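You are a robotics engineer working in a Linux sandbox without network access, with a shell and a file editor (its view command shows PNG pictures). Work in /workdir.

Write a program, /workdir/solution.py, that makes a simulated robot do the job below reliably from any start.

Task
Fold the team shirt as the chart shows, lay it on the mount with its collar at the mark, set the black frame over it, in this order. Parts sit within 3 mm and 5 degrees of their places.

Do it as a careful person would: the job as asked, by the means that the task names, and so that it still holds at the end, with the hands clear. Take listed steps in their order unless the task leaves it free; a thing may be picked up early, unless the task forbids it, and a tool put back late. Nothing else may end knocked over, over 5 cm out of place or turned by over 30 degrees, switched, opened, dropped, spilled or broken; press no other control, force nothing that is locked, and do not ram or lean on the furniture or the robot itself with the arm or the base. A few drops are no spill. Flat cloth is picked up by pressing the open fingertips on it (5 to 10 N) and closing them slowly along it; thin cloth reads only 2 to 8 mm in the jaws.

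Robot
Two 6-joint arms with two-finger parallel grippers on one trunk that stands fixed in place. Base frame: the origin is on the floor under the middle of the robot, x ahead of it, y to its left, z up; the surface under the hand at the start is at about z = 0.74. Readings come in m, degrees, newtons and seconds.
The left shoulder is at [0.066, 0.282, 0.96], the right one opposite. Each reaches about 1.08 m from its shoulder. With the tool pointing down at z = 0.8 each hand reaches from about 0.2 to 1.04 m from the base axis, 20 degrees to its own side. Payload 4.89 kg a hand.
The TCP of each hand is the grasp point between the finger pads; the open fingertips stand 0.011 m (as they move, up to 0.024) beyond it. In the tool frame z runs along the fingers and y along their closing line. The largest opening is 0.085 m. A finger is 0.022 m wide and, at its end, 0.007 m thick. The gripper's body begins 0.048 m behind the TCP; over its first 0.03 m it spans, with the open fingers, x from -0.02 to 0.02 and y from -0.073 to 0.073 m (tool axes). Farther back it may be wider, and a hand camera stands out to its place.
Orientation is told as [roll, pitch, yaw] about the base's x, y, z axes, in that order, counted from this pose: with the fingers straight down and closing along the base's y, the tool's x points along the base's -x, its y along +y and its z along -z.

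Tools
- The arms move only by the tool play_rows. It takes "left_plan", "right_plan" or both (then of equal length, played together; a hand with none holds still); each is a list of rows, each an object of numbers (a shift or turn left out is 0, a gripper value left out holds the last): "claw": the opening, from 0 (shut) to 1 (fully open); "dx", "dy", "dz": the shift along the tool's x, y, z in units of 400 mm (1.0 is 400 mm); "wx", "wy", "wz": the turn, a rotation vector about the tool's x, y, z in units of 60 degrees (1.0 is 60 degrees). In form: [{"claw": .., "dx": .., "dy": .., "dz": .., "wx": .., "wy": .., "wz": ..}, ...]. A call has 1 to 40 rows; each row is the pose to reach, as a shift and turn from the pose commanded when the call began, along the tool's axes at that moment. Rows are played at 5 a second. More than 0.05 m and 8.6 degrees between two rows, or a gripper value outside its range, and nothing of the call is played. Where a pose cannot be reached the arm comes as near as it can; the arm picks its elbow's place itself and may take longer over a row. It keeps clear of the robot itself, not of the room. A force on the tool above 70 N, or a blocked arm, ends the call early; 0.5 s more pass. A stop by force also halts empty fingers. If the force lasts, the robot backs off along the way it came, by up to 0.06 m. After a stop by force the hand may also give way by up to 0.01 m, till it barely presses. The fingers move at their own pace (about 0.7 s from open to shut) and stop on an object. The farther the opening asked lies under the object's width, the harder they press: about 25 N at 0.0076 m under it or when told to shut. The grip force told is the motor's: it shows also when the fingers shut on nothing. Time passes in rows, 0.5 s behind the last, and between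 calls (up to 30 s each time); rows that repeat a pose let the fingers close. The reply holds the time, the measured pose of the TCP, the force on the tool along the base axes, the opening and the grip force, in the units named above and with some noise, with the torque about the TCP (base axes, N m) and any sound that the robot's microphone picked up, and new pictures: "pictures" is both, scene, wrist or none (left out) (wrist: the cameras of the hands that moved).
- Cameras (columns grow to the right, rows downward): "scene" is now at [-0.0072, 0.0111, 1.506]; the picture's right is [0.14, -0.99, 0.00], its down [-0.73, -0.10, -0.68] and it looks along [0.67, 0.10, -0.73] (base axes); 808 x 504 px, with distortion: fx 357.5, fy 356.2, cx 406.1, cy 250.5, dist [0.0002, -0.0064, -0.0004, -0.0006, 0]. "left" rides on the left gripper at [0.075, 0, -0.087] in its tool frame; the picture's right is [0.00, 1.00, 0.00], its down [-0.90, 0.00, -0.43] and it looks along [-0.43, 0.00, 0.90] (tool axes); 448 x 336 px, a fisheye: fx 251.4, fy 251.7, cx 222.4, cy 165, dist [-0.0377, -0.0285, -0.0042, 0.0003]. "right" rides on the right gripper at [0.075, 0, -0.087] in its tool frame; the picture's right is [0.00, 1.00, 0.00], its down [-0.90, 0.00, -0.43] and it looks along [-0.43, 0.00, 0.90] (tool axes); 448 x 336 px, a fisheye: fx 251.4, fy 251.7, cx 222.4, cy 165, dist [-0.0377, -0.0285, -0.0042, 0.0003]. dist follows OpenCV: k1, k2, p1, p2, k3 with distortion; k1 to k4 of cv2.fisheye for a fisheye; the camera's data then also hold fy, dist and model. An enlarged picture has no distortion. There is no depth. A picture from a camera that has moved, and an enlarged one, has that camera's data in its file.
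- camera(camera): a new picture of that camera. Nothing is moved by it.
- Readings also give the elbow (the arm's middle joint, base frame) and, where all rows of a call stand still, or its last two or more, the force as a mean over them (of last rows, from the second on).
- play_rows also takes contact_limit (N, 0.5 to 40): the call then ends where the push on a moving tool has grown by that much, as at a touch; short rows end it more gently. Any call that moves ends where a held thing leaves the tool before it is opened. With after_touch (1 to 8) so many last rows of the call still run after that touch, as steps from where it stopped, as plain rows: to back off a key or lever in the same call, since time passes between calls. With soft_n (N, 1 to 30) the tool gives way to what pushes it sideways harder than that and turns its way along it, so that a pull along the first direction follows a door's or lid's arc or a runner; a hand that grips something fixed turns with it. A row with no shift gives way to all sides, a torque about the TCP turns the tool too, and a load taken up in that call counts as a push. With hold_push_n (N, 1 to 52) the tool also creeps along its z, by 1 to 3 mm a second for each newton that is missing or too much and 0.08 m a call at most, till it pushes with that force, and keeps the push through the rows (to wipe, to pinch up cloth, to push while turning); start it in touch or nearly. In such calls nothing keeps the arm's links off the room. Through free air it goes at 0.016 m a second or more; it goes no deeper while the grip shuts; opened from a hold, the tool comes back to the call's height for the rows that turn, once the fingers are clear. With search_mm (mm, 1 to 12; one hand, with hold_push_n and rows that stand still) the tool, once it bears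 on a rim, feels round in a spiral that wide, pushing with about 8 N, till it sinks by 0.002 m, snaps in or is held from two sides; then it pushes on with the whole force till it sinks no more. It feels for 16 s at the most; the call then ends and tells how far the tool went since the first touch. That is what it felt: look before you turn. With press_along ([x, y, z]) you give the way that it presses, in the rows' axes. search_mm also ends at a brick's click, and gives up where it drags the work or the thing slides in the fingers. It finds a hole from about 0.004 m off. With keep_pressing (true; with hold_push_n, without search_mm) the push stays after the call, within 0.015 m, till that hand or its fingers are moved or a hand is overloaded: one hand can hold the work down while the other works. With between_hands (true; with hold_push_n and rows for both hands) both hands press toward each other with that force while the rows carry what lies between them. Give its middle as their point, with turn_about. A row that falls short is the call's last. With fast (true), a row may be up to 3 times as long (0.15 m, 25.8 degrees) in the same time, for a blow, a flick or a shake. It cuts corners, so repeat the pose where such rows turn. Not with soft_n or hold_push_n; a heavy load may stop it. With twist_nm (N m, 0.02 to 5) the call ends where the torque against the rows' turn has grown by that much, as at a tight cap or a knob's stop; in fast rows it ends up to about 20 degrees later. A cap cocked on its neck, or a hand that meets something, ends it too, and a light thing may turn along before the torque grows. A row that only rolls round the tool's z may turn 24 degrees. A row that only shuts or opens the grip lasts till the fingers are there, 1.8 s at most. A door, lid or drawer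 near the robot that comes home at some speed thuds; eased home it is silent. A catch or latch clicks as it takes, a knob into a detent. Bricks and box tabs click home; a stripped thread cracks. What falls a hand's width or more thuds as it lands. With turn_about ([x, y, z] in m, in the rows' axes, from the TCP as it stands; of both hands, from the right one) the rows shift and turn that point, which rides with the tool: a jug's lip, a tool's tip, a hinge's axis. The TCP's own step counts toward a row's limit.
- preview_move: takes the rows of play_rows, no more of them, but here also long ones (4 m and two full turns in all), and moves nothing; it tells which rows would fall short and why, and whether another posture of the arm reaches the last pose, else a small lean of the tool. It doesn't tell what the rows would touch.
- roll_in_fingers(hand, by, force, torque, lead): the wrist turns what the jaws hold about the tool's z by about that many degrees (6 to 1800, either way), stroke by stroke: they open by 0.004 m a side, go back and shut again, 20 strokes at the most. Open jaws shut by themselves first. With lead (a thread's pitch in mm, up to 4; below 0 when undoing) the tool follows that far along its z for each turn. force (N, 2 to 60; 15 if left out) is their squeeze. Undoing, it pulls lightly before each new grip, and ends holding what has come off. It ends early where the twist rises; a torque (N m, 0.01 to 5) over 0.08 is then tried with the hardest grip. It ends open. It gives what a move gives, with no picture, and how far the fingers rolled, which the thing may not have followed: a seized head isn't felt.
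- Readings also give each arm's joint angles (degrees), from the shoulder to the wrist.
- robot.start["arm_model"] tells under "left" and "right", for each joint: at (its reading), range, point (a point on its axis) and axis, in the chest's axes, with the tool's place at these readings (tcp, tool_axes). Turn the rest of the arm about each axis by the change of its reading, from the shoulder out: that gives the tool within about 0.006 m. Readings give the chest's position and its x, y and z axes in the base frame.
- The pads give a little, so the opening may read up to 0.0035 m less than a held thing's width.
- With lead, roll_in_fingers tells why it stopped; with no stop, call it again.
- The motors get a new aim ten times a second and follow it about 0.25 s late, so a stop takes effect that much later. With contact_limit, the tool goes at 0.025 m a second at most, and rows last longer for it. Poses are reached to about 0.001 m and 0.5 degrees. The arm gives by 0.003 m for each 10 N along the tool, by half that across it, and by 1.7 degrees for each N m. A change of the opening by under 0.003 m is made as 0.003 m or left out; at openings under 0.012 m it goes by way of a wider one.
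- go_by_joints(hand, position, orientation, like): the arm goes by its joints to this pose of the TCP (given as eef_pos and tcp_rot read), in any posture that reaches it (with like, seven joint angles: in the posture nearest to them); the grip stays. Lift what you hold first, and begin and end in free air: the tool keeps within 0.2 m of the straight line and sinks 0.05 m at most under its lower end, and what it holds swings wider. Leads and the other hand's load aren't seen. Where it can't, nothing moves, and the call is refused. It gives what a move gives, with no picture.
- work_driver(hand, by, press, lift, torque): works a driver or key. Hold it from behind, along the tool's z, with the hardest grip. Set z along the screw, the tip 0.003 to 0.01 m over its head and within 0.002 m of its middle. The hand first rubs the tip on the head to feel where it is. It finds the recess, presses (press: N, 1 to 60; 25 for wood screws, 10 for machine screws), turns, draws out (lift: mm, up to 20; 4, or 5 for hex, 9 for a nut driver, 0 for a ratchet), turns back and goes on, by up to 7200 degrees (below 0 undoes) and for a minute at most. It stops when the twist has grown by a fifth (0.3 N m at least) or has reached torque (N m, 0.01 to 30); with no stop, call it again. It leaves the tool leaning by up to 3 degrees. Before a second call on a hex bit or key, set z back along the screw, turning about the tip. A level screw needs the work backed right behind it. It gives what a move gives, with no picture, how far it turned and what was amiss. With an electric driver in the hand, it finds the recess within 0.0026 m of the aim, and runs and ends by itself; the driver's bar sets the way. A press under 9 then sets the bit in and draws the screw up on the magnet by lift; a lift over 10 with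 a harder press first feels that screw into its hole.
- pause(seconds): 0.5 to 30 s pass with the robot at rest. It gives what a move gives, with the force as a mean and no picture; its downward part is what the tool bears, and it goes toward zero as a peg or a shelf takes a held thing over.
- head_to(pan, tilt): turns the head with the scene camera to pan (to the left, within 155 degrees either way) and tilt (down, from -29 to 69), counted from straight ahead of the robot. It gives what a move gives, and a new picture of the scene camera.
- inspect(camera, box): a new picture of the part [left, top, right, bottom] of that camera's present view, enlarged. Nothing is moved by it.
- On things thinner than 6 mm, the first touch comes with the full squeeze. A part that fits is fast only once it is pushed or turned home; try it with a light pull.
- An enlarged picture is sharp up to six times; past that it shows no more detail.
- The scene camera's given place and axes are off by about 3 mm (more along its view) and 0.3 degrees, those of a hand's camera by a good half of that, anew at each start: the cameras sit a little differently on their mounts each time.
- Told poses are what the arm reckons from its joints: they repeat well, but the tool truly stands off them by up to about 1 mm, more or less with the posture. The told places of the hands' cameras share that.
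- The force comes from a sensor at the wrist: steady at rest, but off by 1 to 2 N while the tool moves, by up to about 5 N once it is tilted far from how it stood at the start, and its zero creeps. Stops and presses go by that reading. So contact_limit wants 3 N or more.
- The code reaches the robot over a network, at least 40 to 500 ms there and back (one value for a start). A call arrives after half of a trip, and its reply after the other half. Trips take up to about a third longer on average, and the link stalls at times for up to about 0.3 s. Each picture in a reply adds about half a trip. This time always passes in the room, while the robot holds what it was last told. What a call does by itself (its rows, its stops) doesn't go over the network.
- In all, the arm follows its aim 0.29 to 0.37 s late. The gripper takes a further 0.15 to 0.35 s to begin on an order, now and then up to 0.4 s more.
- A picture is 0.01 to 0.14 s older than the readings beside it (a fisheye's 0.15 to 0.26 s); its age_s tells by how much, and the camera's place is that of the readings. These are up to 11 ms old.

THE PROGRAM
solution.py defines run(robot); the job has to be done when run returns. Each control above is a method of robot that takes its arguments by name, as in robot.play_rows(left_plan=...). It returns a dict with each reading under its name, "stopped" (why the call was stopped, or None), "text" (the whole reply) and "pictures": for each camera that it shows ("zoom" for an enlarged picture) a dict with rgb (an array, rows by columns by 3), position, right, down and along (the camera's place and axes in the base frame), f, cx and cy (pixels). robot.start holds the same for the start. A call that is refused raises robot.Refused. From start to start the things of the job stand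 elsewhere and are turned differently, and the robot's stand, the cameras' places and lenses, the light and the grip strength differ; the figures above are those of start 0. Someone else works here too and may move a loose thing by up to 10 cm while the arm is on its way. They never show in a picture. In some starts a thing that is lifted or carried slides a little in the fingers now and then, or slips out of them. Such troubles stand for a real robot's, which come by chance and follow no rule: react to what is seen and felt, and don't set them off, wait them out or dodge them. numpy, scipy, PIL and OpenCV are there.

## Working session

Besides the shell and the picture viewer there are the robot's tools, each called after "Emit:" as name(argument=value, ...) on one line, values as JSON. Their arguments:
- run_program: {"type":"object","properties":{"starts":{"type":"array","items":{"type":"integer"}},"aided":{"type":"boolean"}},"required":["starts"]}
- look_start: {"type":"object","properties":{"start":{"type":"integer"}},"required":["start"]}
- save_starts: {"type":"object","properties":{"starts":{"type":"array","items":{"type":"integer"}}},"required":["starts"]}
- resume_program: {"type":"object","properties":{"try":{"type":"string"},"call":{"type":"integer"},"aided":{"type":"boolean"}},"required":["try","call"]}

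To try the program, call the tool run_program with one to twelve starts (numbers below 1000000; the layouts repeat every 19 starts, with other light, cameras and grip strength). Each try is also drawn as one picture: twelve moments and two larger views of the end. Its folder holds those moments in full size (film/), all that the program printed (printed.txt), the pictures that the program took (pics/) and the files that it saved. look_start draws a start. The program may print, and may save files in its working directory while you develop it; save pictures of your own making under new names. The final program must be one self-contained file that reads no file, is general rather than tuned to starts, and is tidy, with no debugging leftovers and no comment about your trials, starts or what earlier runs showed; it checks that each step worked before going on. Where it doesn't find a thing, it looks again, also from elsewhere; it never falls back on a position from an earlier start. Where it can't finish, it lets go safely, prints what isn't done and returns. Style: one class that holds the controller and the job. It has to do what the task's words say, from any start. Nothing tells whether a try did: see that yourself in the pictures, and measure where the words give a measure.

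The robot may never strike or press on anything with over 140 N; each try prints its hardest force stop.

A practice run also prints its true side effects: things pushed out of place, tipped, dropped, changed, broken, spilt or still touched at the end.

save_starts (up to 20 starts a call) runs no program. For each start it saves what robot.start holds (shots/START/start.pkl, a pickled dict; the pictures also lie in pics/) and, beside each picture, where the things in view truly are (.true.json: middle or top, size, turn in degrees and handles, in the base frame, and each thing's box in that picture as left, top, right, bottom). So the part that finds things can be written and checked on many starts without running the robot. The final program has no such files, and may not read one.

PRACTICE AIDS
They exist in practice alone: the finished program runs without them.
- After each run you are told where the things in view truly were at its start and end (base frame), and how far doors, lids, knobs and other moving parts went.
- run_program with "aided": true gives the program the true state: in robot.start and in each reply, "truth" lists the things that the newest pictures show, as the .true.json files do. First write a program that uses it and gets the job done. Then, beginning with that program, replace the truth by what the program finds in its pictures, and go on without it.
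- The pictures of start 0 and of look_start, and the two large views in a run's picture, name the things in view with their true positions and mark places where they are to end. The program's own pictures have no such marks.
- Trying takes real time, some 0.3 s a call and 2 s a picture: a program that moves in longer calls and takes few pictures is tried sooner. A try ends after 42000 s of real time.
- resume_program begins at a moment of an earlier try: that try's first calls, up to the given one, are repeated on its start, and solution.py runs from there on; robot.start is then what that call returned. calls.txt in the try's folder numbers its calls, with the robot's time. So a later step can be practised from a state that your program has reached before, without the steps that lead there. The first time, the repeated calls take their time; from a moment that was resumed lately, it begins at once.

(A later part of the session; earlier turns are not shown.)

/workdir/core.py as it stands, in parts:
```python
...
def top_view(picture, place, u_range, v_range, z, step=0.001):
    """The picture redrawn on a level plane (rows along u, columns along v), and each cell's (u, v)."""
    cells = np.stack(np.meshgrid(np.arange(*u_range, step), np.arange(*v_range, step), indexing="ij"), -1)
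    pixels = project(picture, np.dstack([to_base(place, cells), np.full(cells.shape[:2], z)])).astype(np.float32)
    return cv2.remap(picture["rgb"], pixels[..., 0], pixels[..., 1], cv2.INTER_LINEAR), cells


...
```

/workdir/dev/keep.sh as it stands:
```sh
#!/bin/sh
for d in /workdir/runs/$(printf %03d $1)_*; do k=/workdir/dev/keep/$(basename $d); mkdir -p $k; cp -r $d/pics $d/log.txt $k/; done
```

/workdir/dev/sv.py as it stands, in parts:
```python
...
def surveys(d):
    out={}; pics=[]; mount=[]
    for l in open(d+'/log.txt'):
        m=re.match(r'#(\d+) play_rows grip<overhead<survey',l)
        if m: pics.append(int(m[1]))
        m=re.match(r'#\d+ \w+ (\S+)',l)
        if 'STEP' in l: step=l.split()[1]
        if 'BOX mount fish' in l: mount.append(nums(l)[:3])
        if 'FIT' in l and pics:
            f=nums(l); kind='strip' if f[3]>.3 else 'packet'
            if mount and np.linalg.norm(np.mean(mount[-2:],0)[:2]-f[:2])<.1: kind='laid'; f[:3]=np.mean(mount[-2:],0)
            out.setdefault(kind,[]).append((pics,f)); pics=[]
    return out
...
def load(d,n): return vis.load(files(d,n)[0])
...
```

View /tmp/m.png

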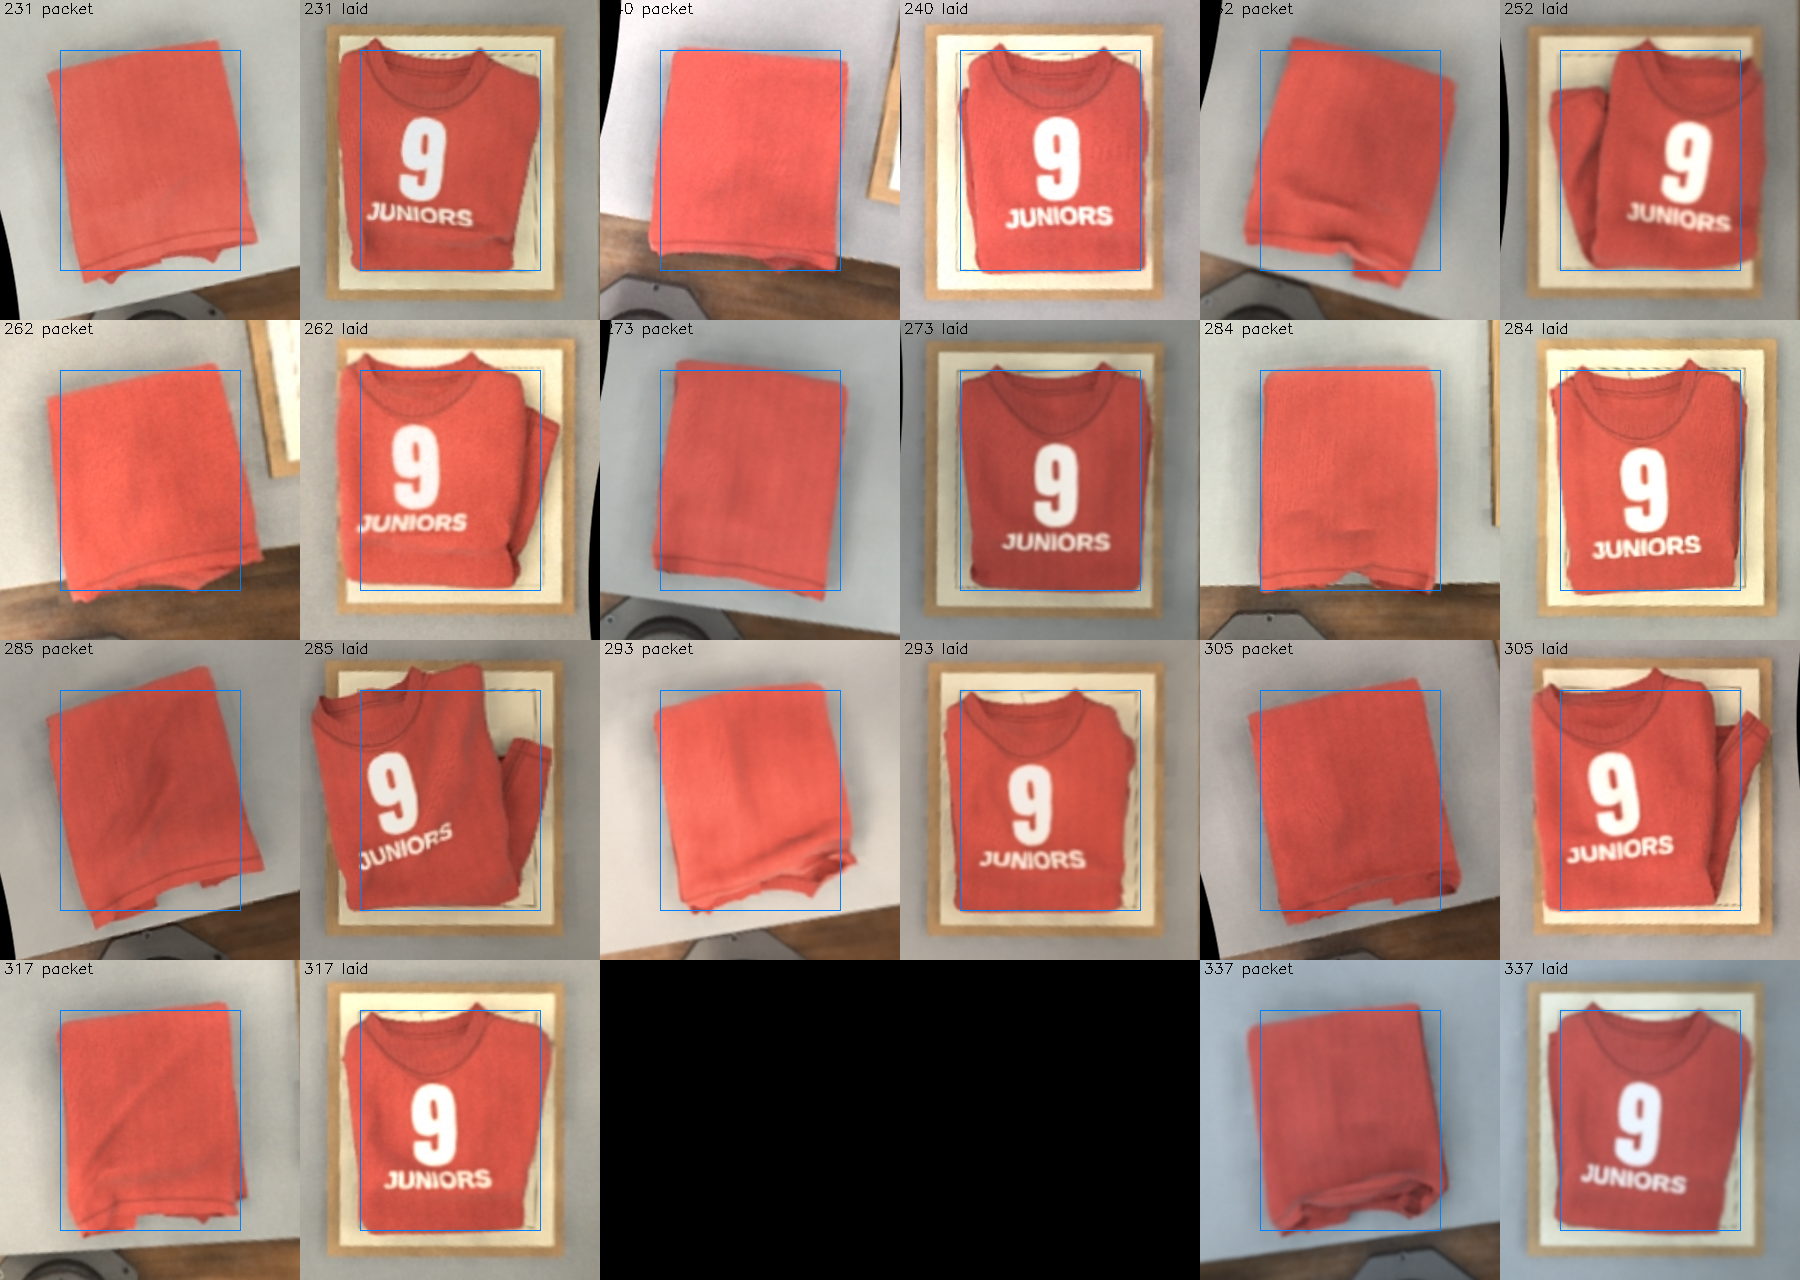

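```bash
cd /workdir
for d in runs/014_*; do echo "$(basename $d | cut -c10-) $(grep -E 'press_and_shut' $d/log.txt | tail -1 | sed 's/.*t=/t=/; s/ r\[[^]]*\]//g; s/ F\[[^]]*\]//g') || $(grep 'carry<turn_onto' $d/log.txt | tail -1 | grep -oE 'w0\.[0-9]+ g[0-9.]+' | tr '\n' ' ') $(grep PACKET -B3 $d/log.txt | grep -o 'wall=[0-9]*' | tail -1) $(grep -o 'wall=[0-9]*' $d/log.txt | tail -1)"; done
f(){ sed 's/play_rows //; s/wall=[0-9]*//'; }
echo; grep -B4 -A3 'Trying again: the hands' runs/014_start252/log.txt | f | cut -c1-330;  grep -E 'THING|BOX' runs/014_start252/log.txt | tail -4; echo; grep -B3 -A1 'Trying again: the hands' runs/014_start273/log.txt | f | cut -c1-330; echo; grep -E 'ODD|STOP' runs/014_start334/log.txt | f | cut -c1-360 | tail -7
```

```text
231 t=285.2 wall=3289 | l [0.6742,0.0452,0.7719] w0.0064 g26.1 | r [0.6482,-0.0846,0.7711] w0.0069 g7.4 || w0.0055 g23.6 w0.006 g4.3  wall=3843 wall=4275
240 t=317.3 wall=2936 | l [0.7263,0.0422,0.7724] w0.0055 g44.4 | r [0.7474,-0.0873,0.7726] w0.0059 g44.9 || w0.0048 g44.7 w0.0053 g45.0  wall=3601 wall=4100
252 t=292.2 wall=3052 | l [0.6884,0.1311,0.7707] w0.0035 g13.2 | r [0.7183,0.003,0.7736] w0.0058 g39.9 || w0.0035 g13.7 w0.0051 g39.5  wall=3691 wall=4509
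262 t=338.7 wall=3441 | l [0.742,0.0252,0.7724] w0.0084 g19.0 | r [0.7566,-0.1067,0.7719] w0.0065 g15.3 || w0.0072 g15.3 w0.0046 g23.8  wall=3958 wall=4557
273 t=332.8 wall=3261 | l [0.678,0.1447,0.772] w0.0047 g36.5 | r [0.6947,0.0132,0.7738] w0.006 g36.7 || w0.004 g36.6 w0.0055 g36.9  wall=3886 wall=4348
284 t=323.3 wall=3353 | l [0.7066,-0.0135,0.7728] w0.0071 g21.5 | r [0.7128,-0.1445,0.7715] w0.0064 g21.9 || w0.0064 g21.5 w0.0053 g22.0  wall=3933 wall=4573
285 t=345.2 wall=3367 | l [0.6824,0.0507,0.7717] w0.006 g25.6 | r [0.6454,-0.0766,0.7723] w0.0052 g22.3 || w0.0056 g24.3 w0.0036 g33.8  wall=3942 wall=6487
293 t=296.0 wall=3318 | l [0.7013,0.1514,0.7735] w0.0064 g40.7 | r [0.711,0.0185,0.772] w0.0056 g41.6 || w0.0056 g40.7 w0.0048 g40.8  wall=3943 wall=4232
305 t=301.8 wall=3452 | l [0.7319,-0.0218,0.7725] w0.0064 g33.4 | r [0.7043,-0.1508,0.7714] w0.0038 g34.2 || w0.0061 g33.6 w0.0032 g34.0  wall=3980 wall=4488
317 t=332.9 wall=2873 | l [0.636,-0.0691,0.7733] w0.0079 g17.4 | r [0.6468,-0.1999,0.7724] w0.006 g27.6 || w0.0067 g14.3 w0.0055 g27.7  wall=3559 wall=4014
334 t=428.4 wall=3813 | r [0.9469,-0.1571,0.7698] w0.0029 g4.1 ||   wall=3892
337 t=304.9 wall=3104 | l [0.7192,0.0781,0.7738] w0.0059 g35.8 | r [0.7235,-0.0535,0.7714] w0.0065 g36.1 || w0.0056 g35.7 w0.0056 g35.8  wall=3793 wall=4313

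#281 clasp<carry_frame<set_frame t=777.2  | l [0.8347,0.0637,0.8309] r[0.1,0.1,-50.4] F[0.0,-0.5,0.0] w0.0454 g0.0
#282 clasp<carry_frame<set_frame t=779.8  | r [0.5432,-0.0219,0.8312] r[-0.1,-0.1,-50.6] F[-0.3,0.0,-0.2] w0.0451 g0.0
#283 grip<clasp<carry_frame t=781.7  | l [0.8342,0.0634,0.8311] r[0.0,0.1,-50.5] F[0.5,-0.7,0.3] w0.0128 g40.4 | r [0.5433,-0.0219,0.8311] r[0.0,-0.1,-50.6] F[0.9,0.2,-0.4] w0.0128 g39.6
#284 carry<carry_frame<set_frame t=783.8  STOP stopped in row 7 (right hand): the held thing left the tool; the commanded pose is now the measured one ODD ['stopped in row 7 (right hand):the held thing left the tool; the commanded pose is now the measured one'] | l [0.8212,0.0598,0.9024] r[0.3,0.1,-35.3] F[0.0,0.9,-4.3] w0.0144 
Trying again: the hands have no hold.
#285 set_down<attempt<work t=787.8  STOP stopped in row 2 (left hand): the force on the tool changed by as much as was asked; the commanded pose now lies on the row's line,as far along as th ODD ['stopped in row 2 (left hand):the force on the tool changed by as much as was asked; the commanded pose now li'] | l [0.8209,0.0601,0.
#286 grip<let_go<set_down t=789.5  | l [0.8209,0.0601,0.8337] r[0.2,0.4,-35.1] F[0.0,-0.2,-0.1] w0.0448 g0.1
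#287 let_go<set_down<attempt t=791.1  | l [0.821,0.0601,0.8739] r[0.2,0.4,-35.1] F[0.5,-0.5,-0.9] w0.0448 g0.1
   BOX frame fisheye [ 0.6883 -0.0187 54.3541] 0.49
   BOX frame radial [ 0.6935 -0.0235 54.9175] 1.0
   BOX frame fisheye [ 0.689  -0.0192 54.4849] 0.64
   BOX frame fisheye [ 0.6938 -0.0211 54.4561] 0.48

#90 grip<let_go<pinch t=203.4  | l [0.893,0.167,0.7674] r[-0.2,-0.3,-82.7] F[0.0,0.0,0.6] w0.028 g0.1 | r [0.9093,0.0316,0.7703] r[-0.1,-27.8,89.1] F[-1.1,-0.7,0.0] w0.0275 g0.1
#91 let_go<pinch<take t=205.0  | l [0.8928,0.167,0.8033] r[-0.2,-0.3,-82.7] F[-0.3,-0.2,-0.2] w0.028 g0.1 | r [0.9094,0.0312,0.8047] r[-0.1,-27.8,89.1] F[-0.8,-0.8,-1.5] w0.0275 g0.0
#92 travel<park<pinch t=210.0  | l [0.3992,0.5605,1.0591] r[0.2,-0.1,-82.8] F[0.0,0.2,0.6] w0.028 g0.1 | r [0.3996,-0.559,1.0596] r[-0.1,-0.4,88.7] F[0.0,-0.1,-0.2] w0.0275 g0.2
Trying again: the hands have no hold.
#93 travel<park<views t=213.8  | l [0.4005,0.5595,1.0602] r[0.2,0.1,-0.4] F[-0.4,0.1,-0.1] w0.028 g0.1 | r [0.4,-0.5598,1.0603] r[-0.1,0.0,0.2] F[-0.2,0.0,0.0] w0.0275 g0.0

#50 carry<fold_side<fold_left_side t=109.1  ODD ['left hand out of reach,approached as far as the arm can:row 6 (row 6: the arm would meet the other arm; short by 0.011 m and 1.0 degrees','right hand out of reach,approached as far as the arm can:row 6 (row 6: the arm would meet the other arm; short by 0.01 m and 1.0 degrees)'] | l [0.6177,-0.2223,0.8015] r[-
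#53 let_go<set_down<attempt t=113.9  ODD ['left hand out of reach,approached as far as the arm can:row 4 (row 4: the arm would meet the other arm; short by 0.011 m and 0.0 degrees'] | l [0.6176,-0.222,0.8068] r[-0.1,0.1,-16.0] F[-0.3,0.3,-0.4] w0.0447 g0.1 | r [0.9473,-0.1622,0.8142] r[0.1,-3.1,-6.3] F[1.3,0.7,-0.9] w0.0452 g0.2
#67 travel<pinch<take t=144.8  ODD ['right hand out of reach,approached as far as the arm can:row 16 (row 16: the arm would meet the other arm; short by 0.025 m and 0.0 degre'] | r [0.9257,-0.3762,0.8431] r[0.0,0.1,-4.2] F[0.6,0.7,-0.7] w0.0284 g0.2
#70 travel<pinch<take t=154.1  ODD ['right hand out of reach,approached as far as the arm can:row 16 (row 16: the arm would meet the other arm; short by 0.03 m and 0.0 degree'] | r [0.9267,-0.378,0.8491] r[0.0,0.1,-4.2] F[0.7,0.7,0.2] w0.0284 g0.0
#87 slide<fold_hem<attempt t=194.2  STOP stopped in row 4 (right hand): the force on the tool changed by as much as was asked; the commanded pose now lies on the row's line,as far along as t ODD ['stopped in row 4 (right hand):the force on the tool changed by as much as was asked; the commanded pose now li'] | r [0.8607,-0.203,0.7581] r[0.0,-0.1,-3.7] F[0.1,
#88 slide<fold_hem<attempt t=196.2  STOP stopped in row 4 (left hand): the force on the tool changed by as much as was asked; the commanded pose now lies on the row's line,as far along as th ODD ['stopped in row 4 (left hand):the force on the tool changed by as much as was asked; the commanded pose now li'] | l [0.6407,-0.1888,0.7594] r[0.1,0.3,-4.0] F[2.0,0
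```

```bash
cd /workdir && f(){ sed 's/play_rows //; s/wall=[0-9]*//; s/stopped in row \([0-9]*\) ([a-z ]*): the \([a-z]* [a-z]*\)[^|]*/\1 \2 /; s/<attempt//; s/<set_frame//'; }
grep -E 'THING..\(frame\|mount\)|THING...(frame|mount)|carry_frame<set|carry<carry_frame' runs/014_start252/log.txt | grep -v clasp | f | sed 's/ r\[[^]]*\]//g' | cut -c1-200 | head -24; echo;  grep -E 'press_and_shut' runs/014_start334/log.txt | f | cut -c1-170 | tail -9 ; grep -B6 'Trying again: the hands' runs/014_start273/log.txt | grep press | f; grep -h 'BOX frame fish' runs/014_*/log.txt | awk '{print $NF}' | sort | uniq -c | head -12 | tr '\n' ' '; grep -c 'held thing left' runs/014_*/log.txt | tr '\n' ' ' | sed 's/runs.014_start//g; s/.log.txt//g'; python3 dev/sv.py 14 6 strip:0
```

```text
   THING ['frame',[0.736,0.557,0.78],-51.0,0]
   THING ['mount',[0.717,-0.348,0.748],-89.0,0]
   THING ['frame',[0.689,0.02,0.78],-51.0,0]
#284 carry<carry_frame t=783.8  STOP 7 held thing | l [0.8212,0.0598,0.9024] F[0.0,0.9,-4.3] w0.0144 g39.5 | r [0.5627,-0.1001,0.9029] F[-0.2,0.1,-1.8] w0.0 g32.1
   THING ['frame',[0.692,-0.02,0.78],-35.0,0]

#64 grip<press_and_shut<pinch t=137.3  | l [0.6008,-0.4233,0.7681] r[0.2,-32.0,-25.3] F[1.8,1.3,7.6] w0.002 g27.5
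#103 grip<press_and_shut<pinch t=239.0  | l [0.9531,-0.0082,0.7857] r[-0.1,-27.3,-70.7] F[3.9,-0.9,7.2] w0.0 g26.6
#104 grip<press_and_shut<pinch t=241.5  | r [0.9388,-0.132,0.7692] r[0.0,-8.5,71.2] F[-1.4,1.8,6.4] w0.002 g32.5
#120 grip<press_and_shut<pinch t=286.4  | l [0.9591,-0.0101,0.7872] r[0.1,-30.5,-71.7] F[3.7,-1.9,6.7] w0.0 g26.7
#121 grip<press_and_shut<pinch t=289.0  | r [0.94,-0.1411,0.7702] r[0.0,-4.1,71.2] F[-1.6,0.5,6.6] w0.002 g32.7
#152 grip<press_and_shut<pinch t=372.3  | l [0.966,-0.0047,0.7859] r[0.2,-30.5,-64.6] F[4.7,-1.8,7.2] w0.0 g26.0
#153 grip<press_and_shut<pinch t=375.2  | r [0.9439,-0.1563,0.7698] r[0.0,-4.2,56.2] F[-1.0,0.8,6.7] w0.0017 g32.7
#169 grip<press_and_shut<pinch t=421.6  | l [0.9733,-0.0077,0.7867] r[0.0,-30.9,-55.8] F[1.2,-0.7,7.4] w0.0 g26.3
#170 grip<press_and_shut<pinch t=428.4  | r [0.9469,-0.1571,0.7698] r[0.3,-4.3,56.3] F[-0.9,1.4,6.5] w0.0029 g4.1
#88 grip<press_and_shut<pinch t=198.4  | l [0.8932,0.1673,0.7663] r[-0.1,-0.3,-82.7] F[-0.6,0.3,6.5] w0.0 g30.0
#89 grip<press_and_shut<pinch t=201.0  | r [0.9095,0.0316,0.7694] r[-0.2,-28.0,89.2] F[-1.2,-0.9,6.3] w0.0027 g36.7
      1 0.41       3 0.42       3 0.43       1 0.44       1 0.45       1 0.48       3 0.49       1 0.5       1 0.51       1 0.53       1 0.54       1 0.56 231:0 240:0 252:1 262:0 273:0 284:0 285:0 293:0 305:0 317:0 334:0 337:0 
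```

View /tmp/m.png

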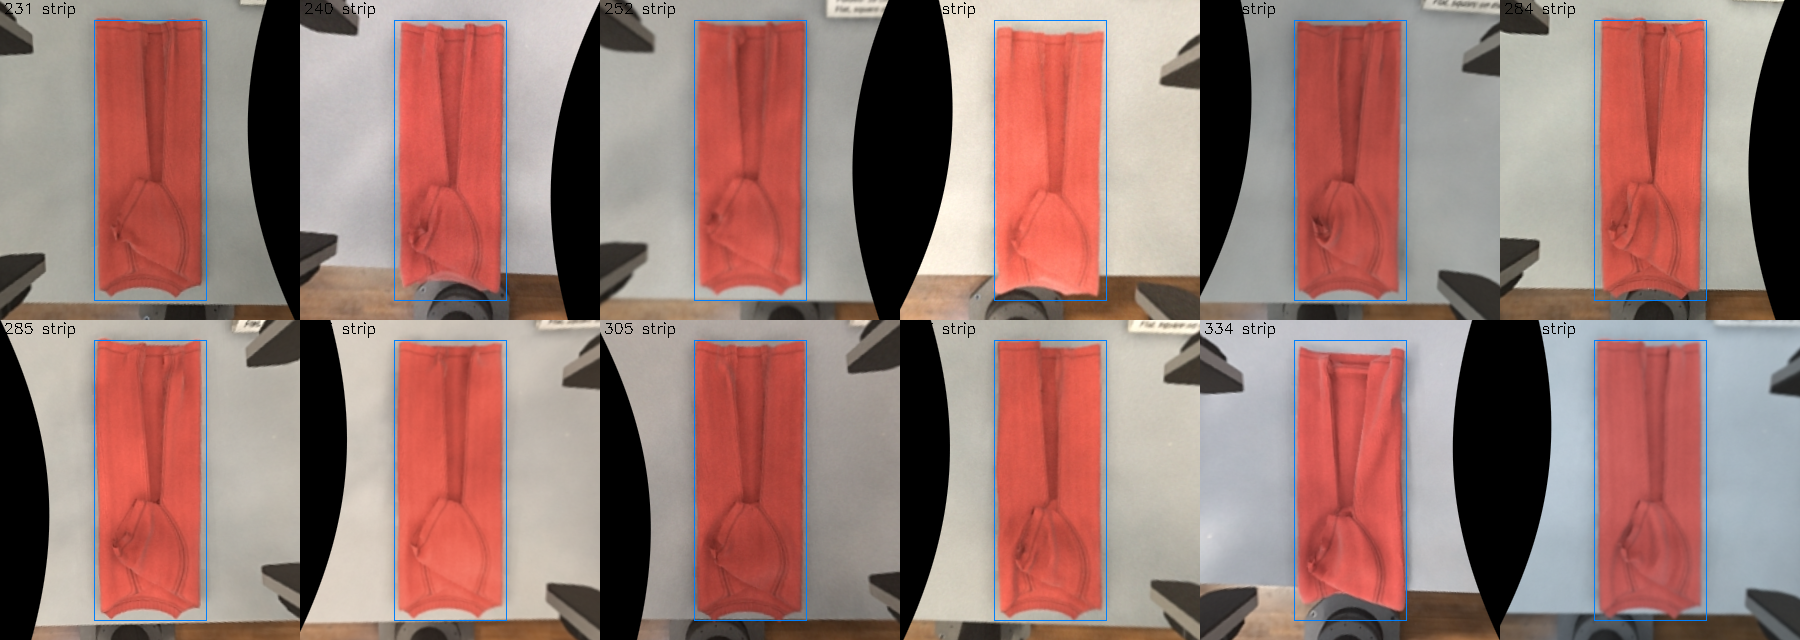

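```bash
cd /workdir && python3 - <<'E'
import sys,glob,re; sys.path[:0]=['/workdir','/workdir/dev']
from core import *; import vis,sv
ims=[]
for st in (334,317,262):
    d=f'dev/keep/014_start{st}'
    p=vis.load(sorted(glob.glob(d+'/pics/*_scene.png'))[13 if st==334 else 1])
    y0={334:0,317:.1,262:.3}[st]
    v=top_view(p,(0,y0,0),(.4,1.2),(-.3,.7),.74,.002)[0][::-1,::-1,::-1].copy(); ims.append(v)
d='dev/keep/014_start252'; fs=sorted(glob.glob(d+'/pics/*_right.png'))[-2:]
row=[cv2.resize(cv2.imread(f)[:220],(750,368)) for f in fs]
cv2.imwrite('/tmp/m.png',np.vstack([np.hstack(ims),np.hstack(row)]))
E
```

```text
(no output)
```

View /tmp/m.png

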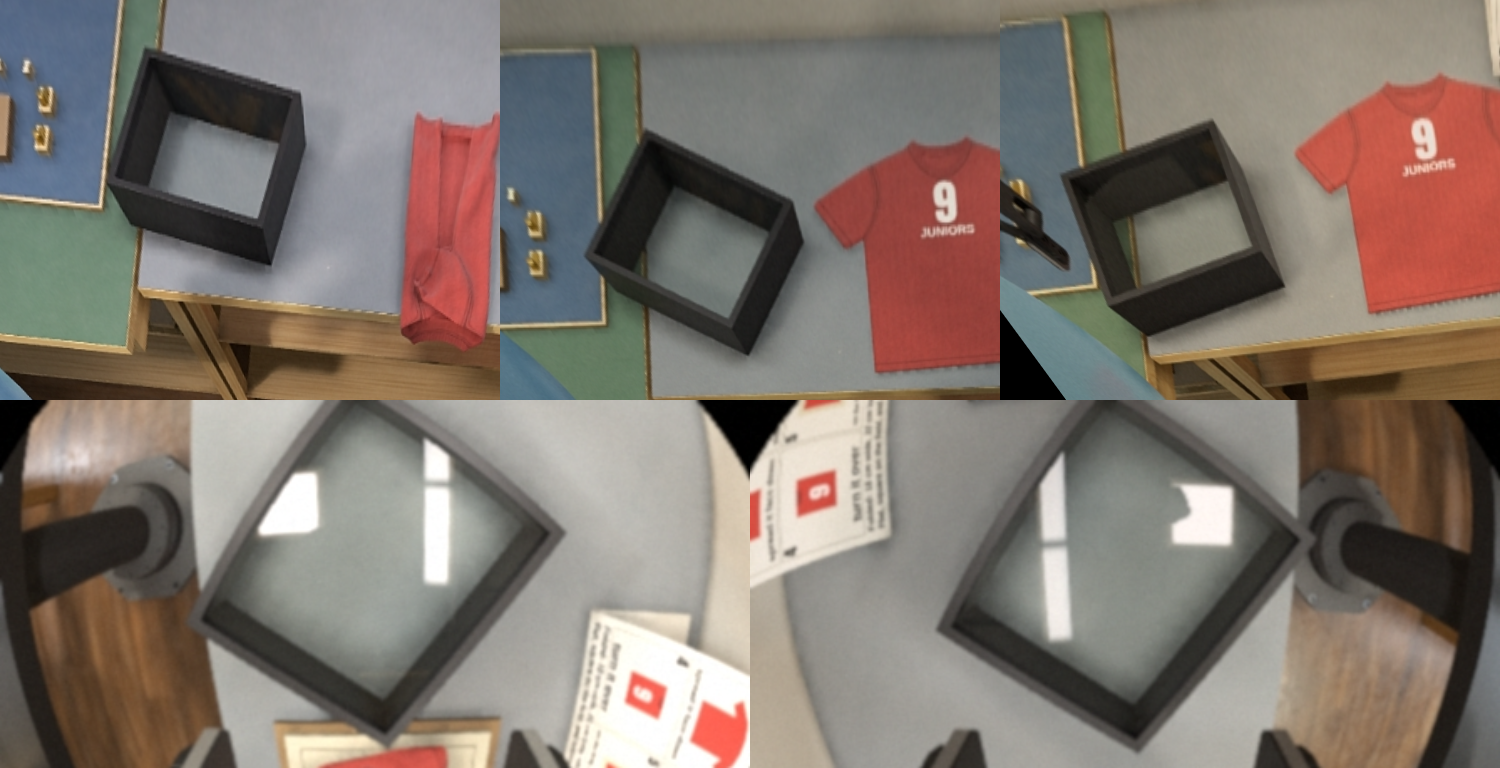

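```bash
cd /workdir && wc -l core.py
```

```text
982 core.py
```

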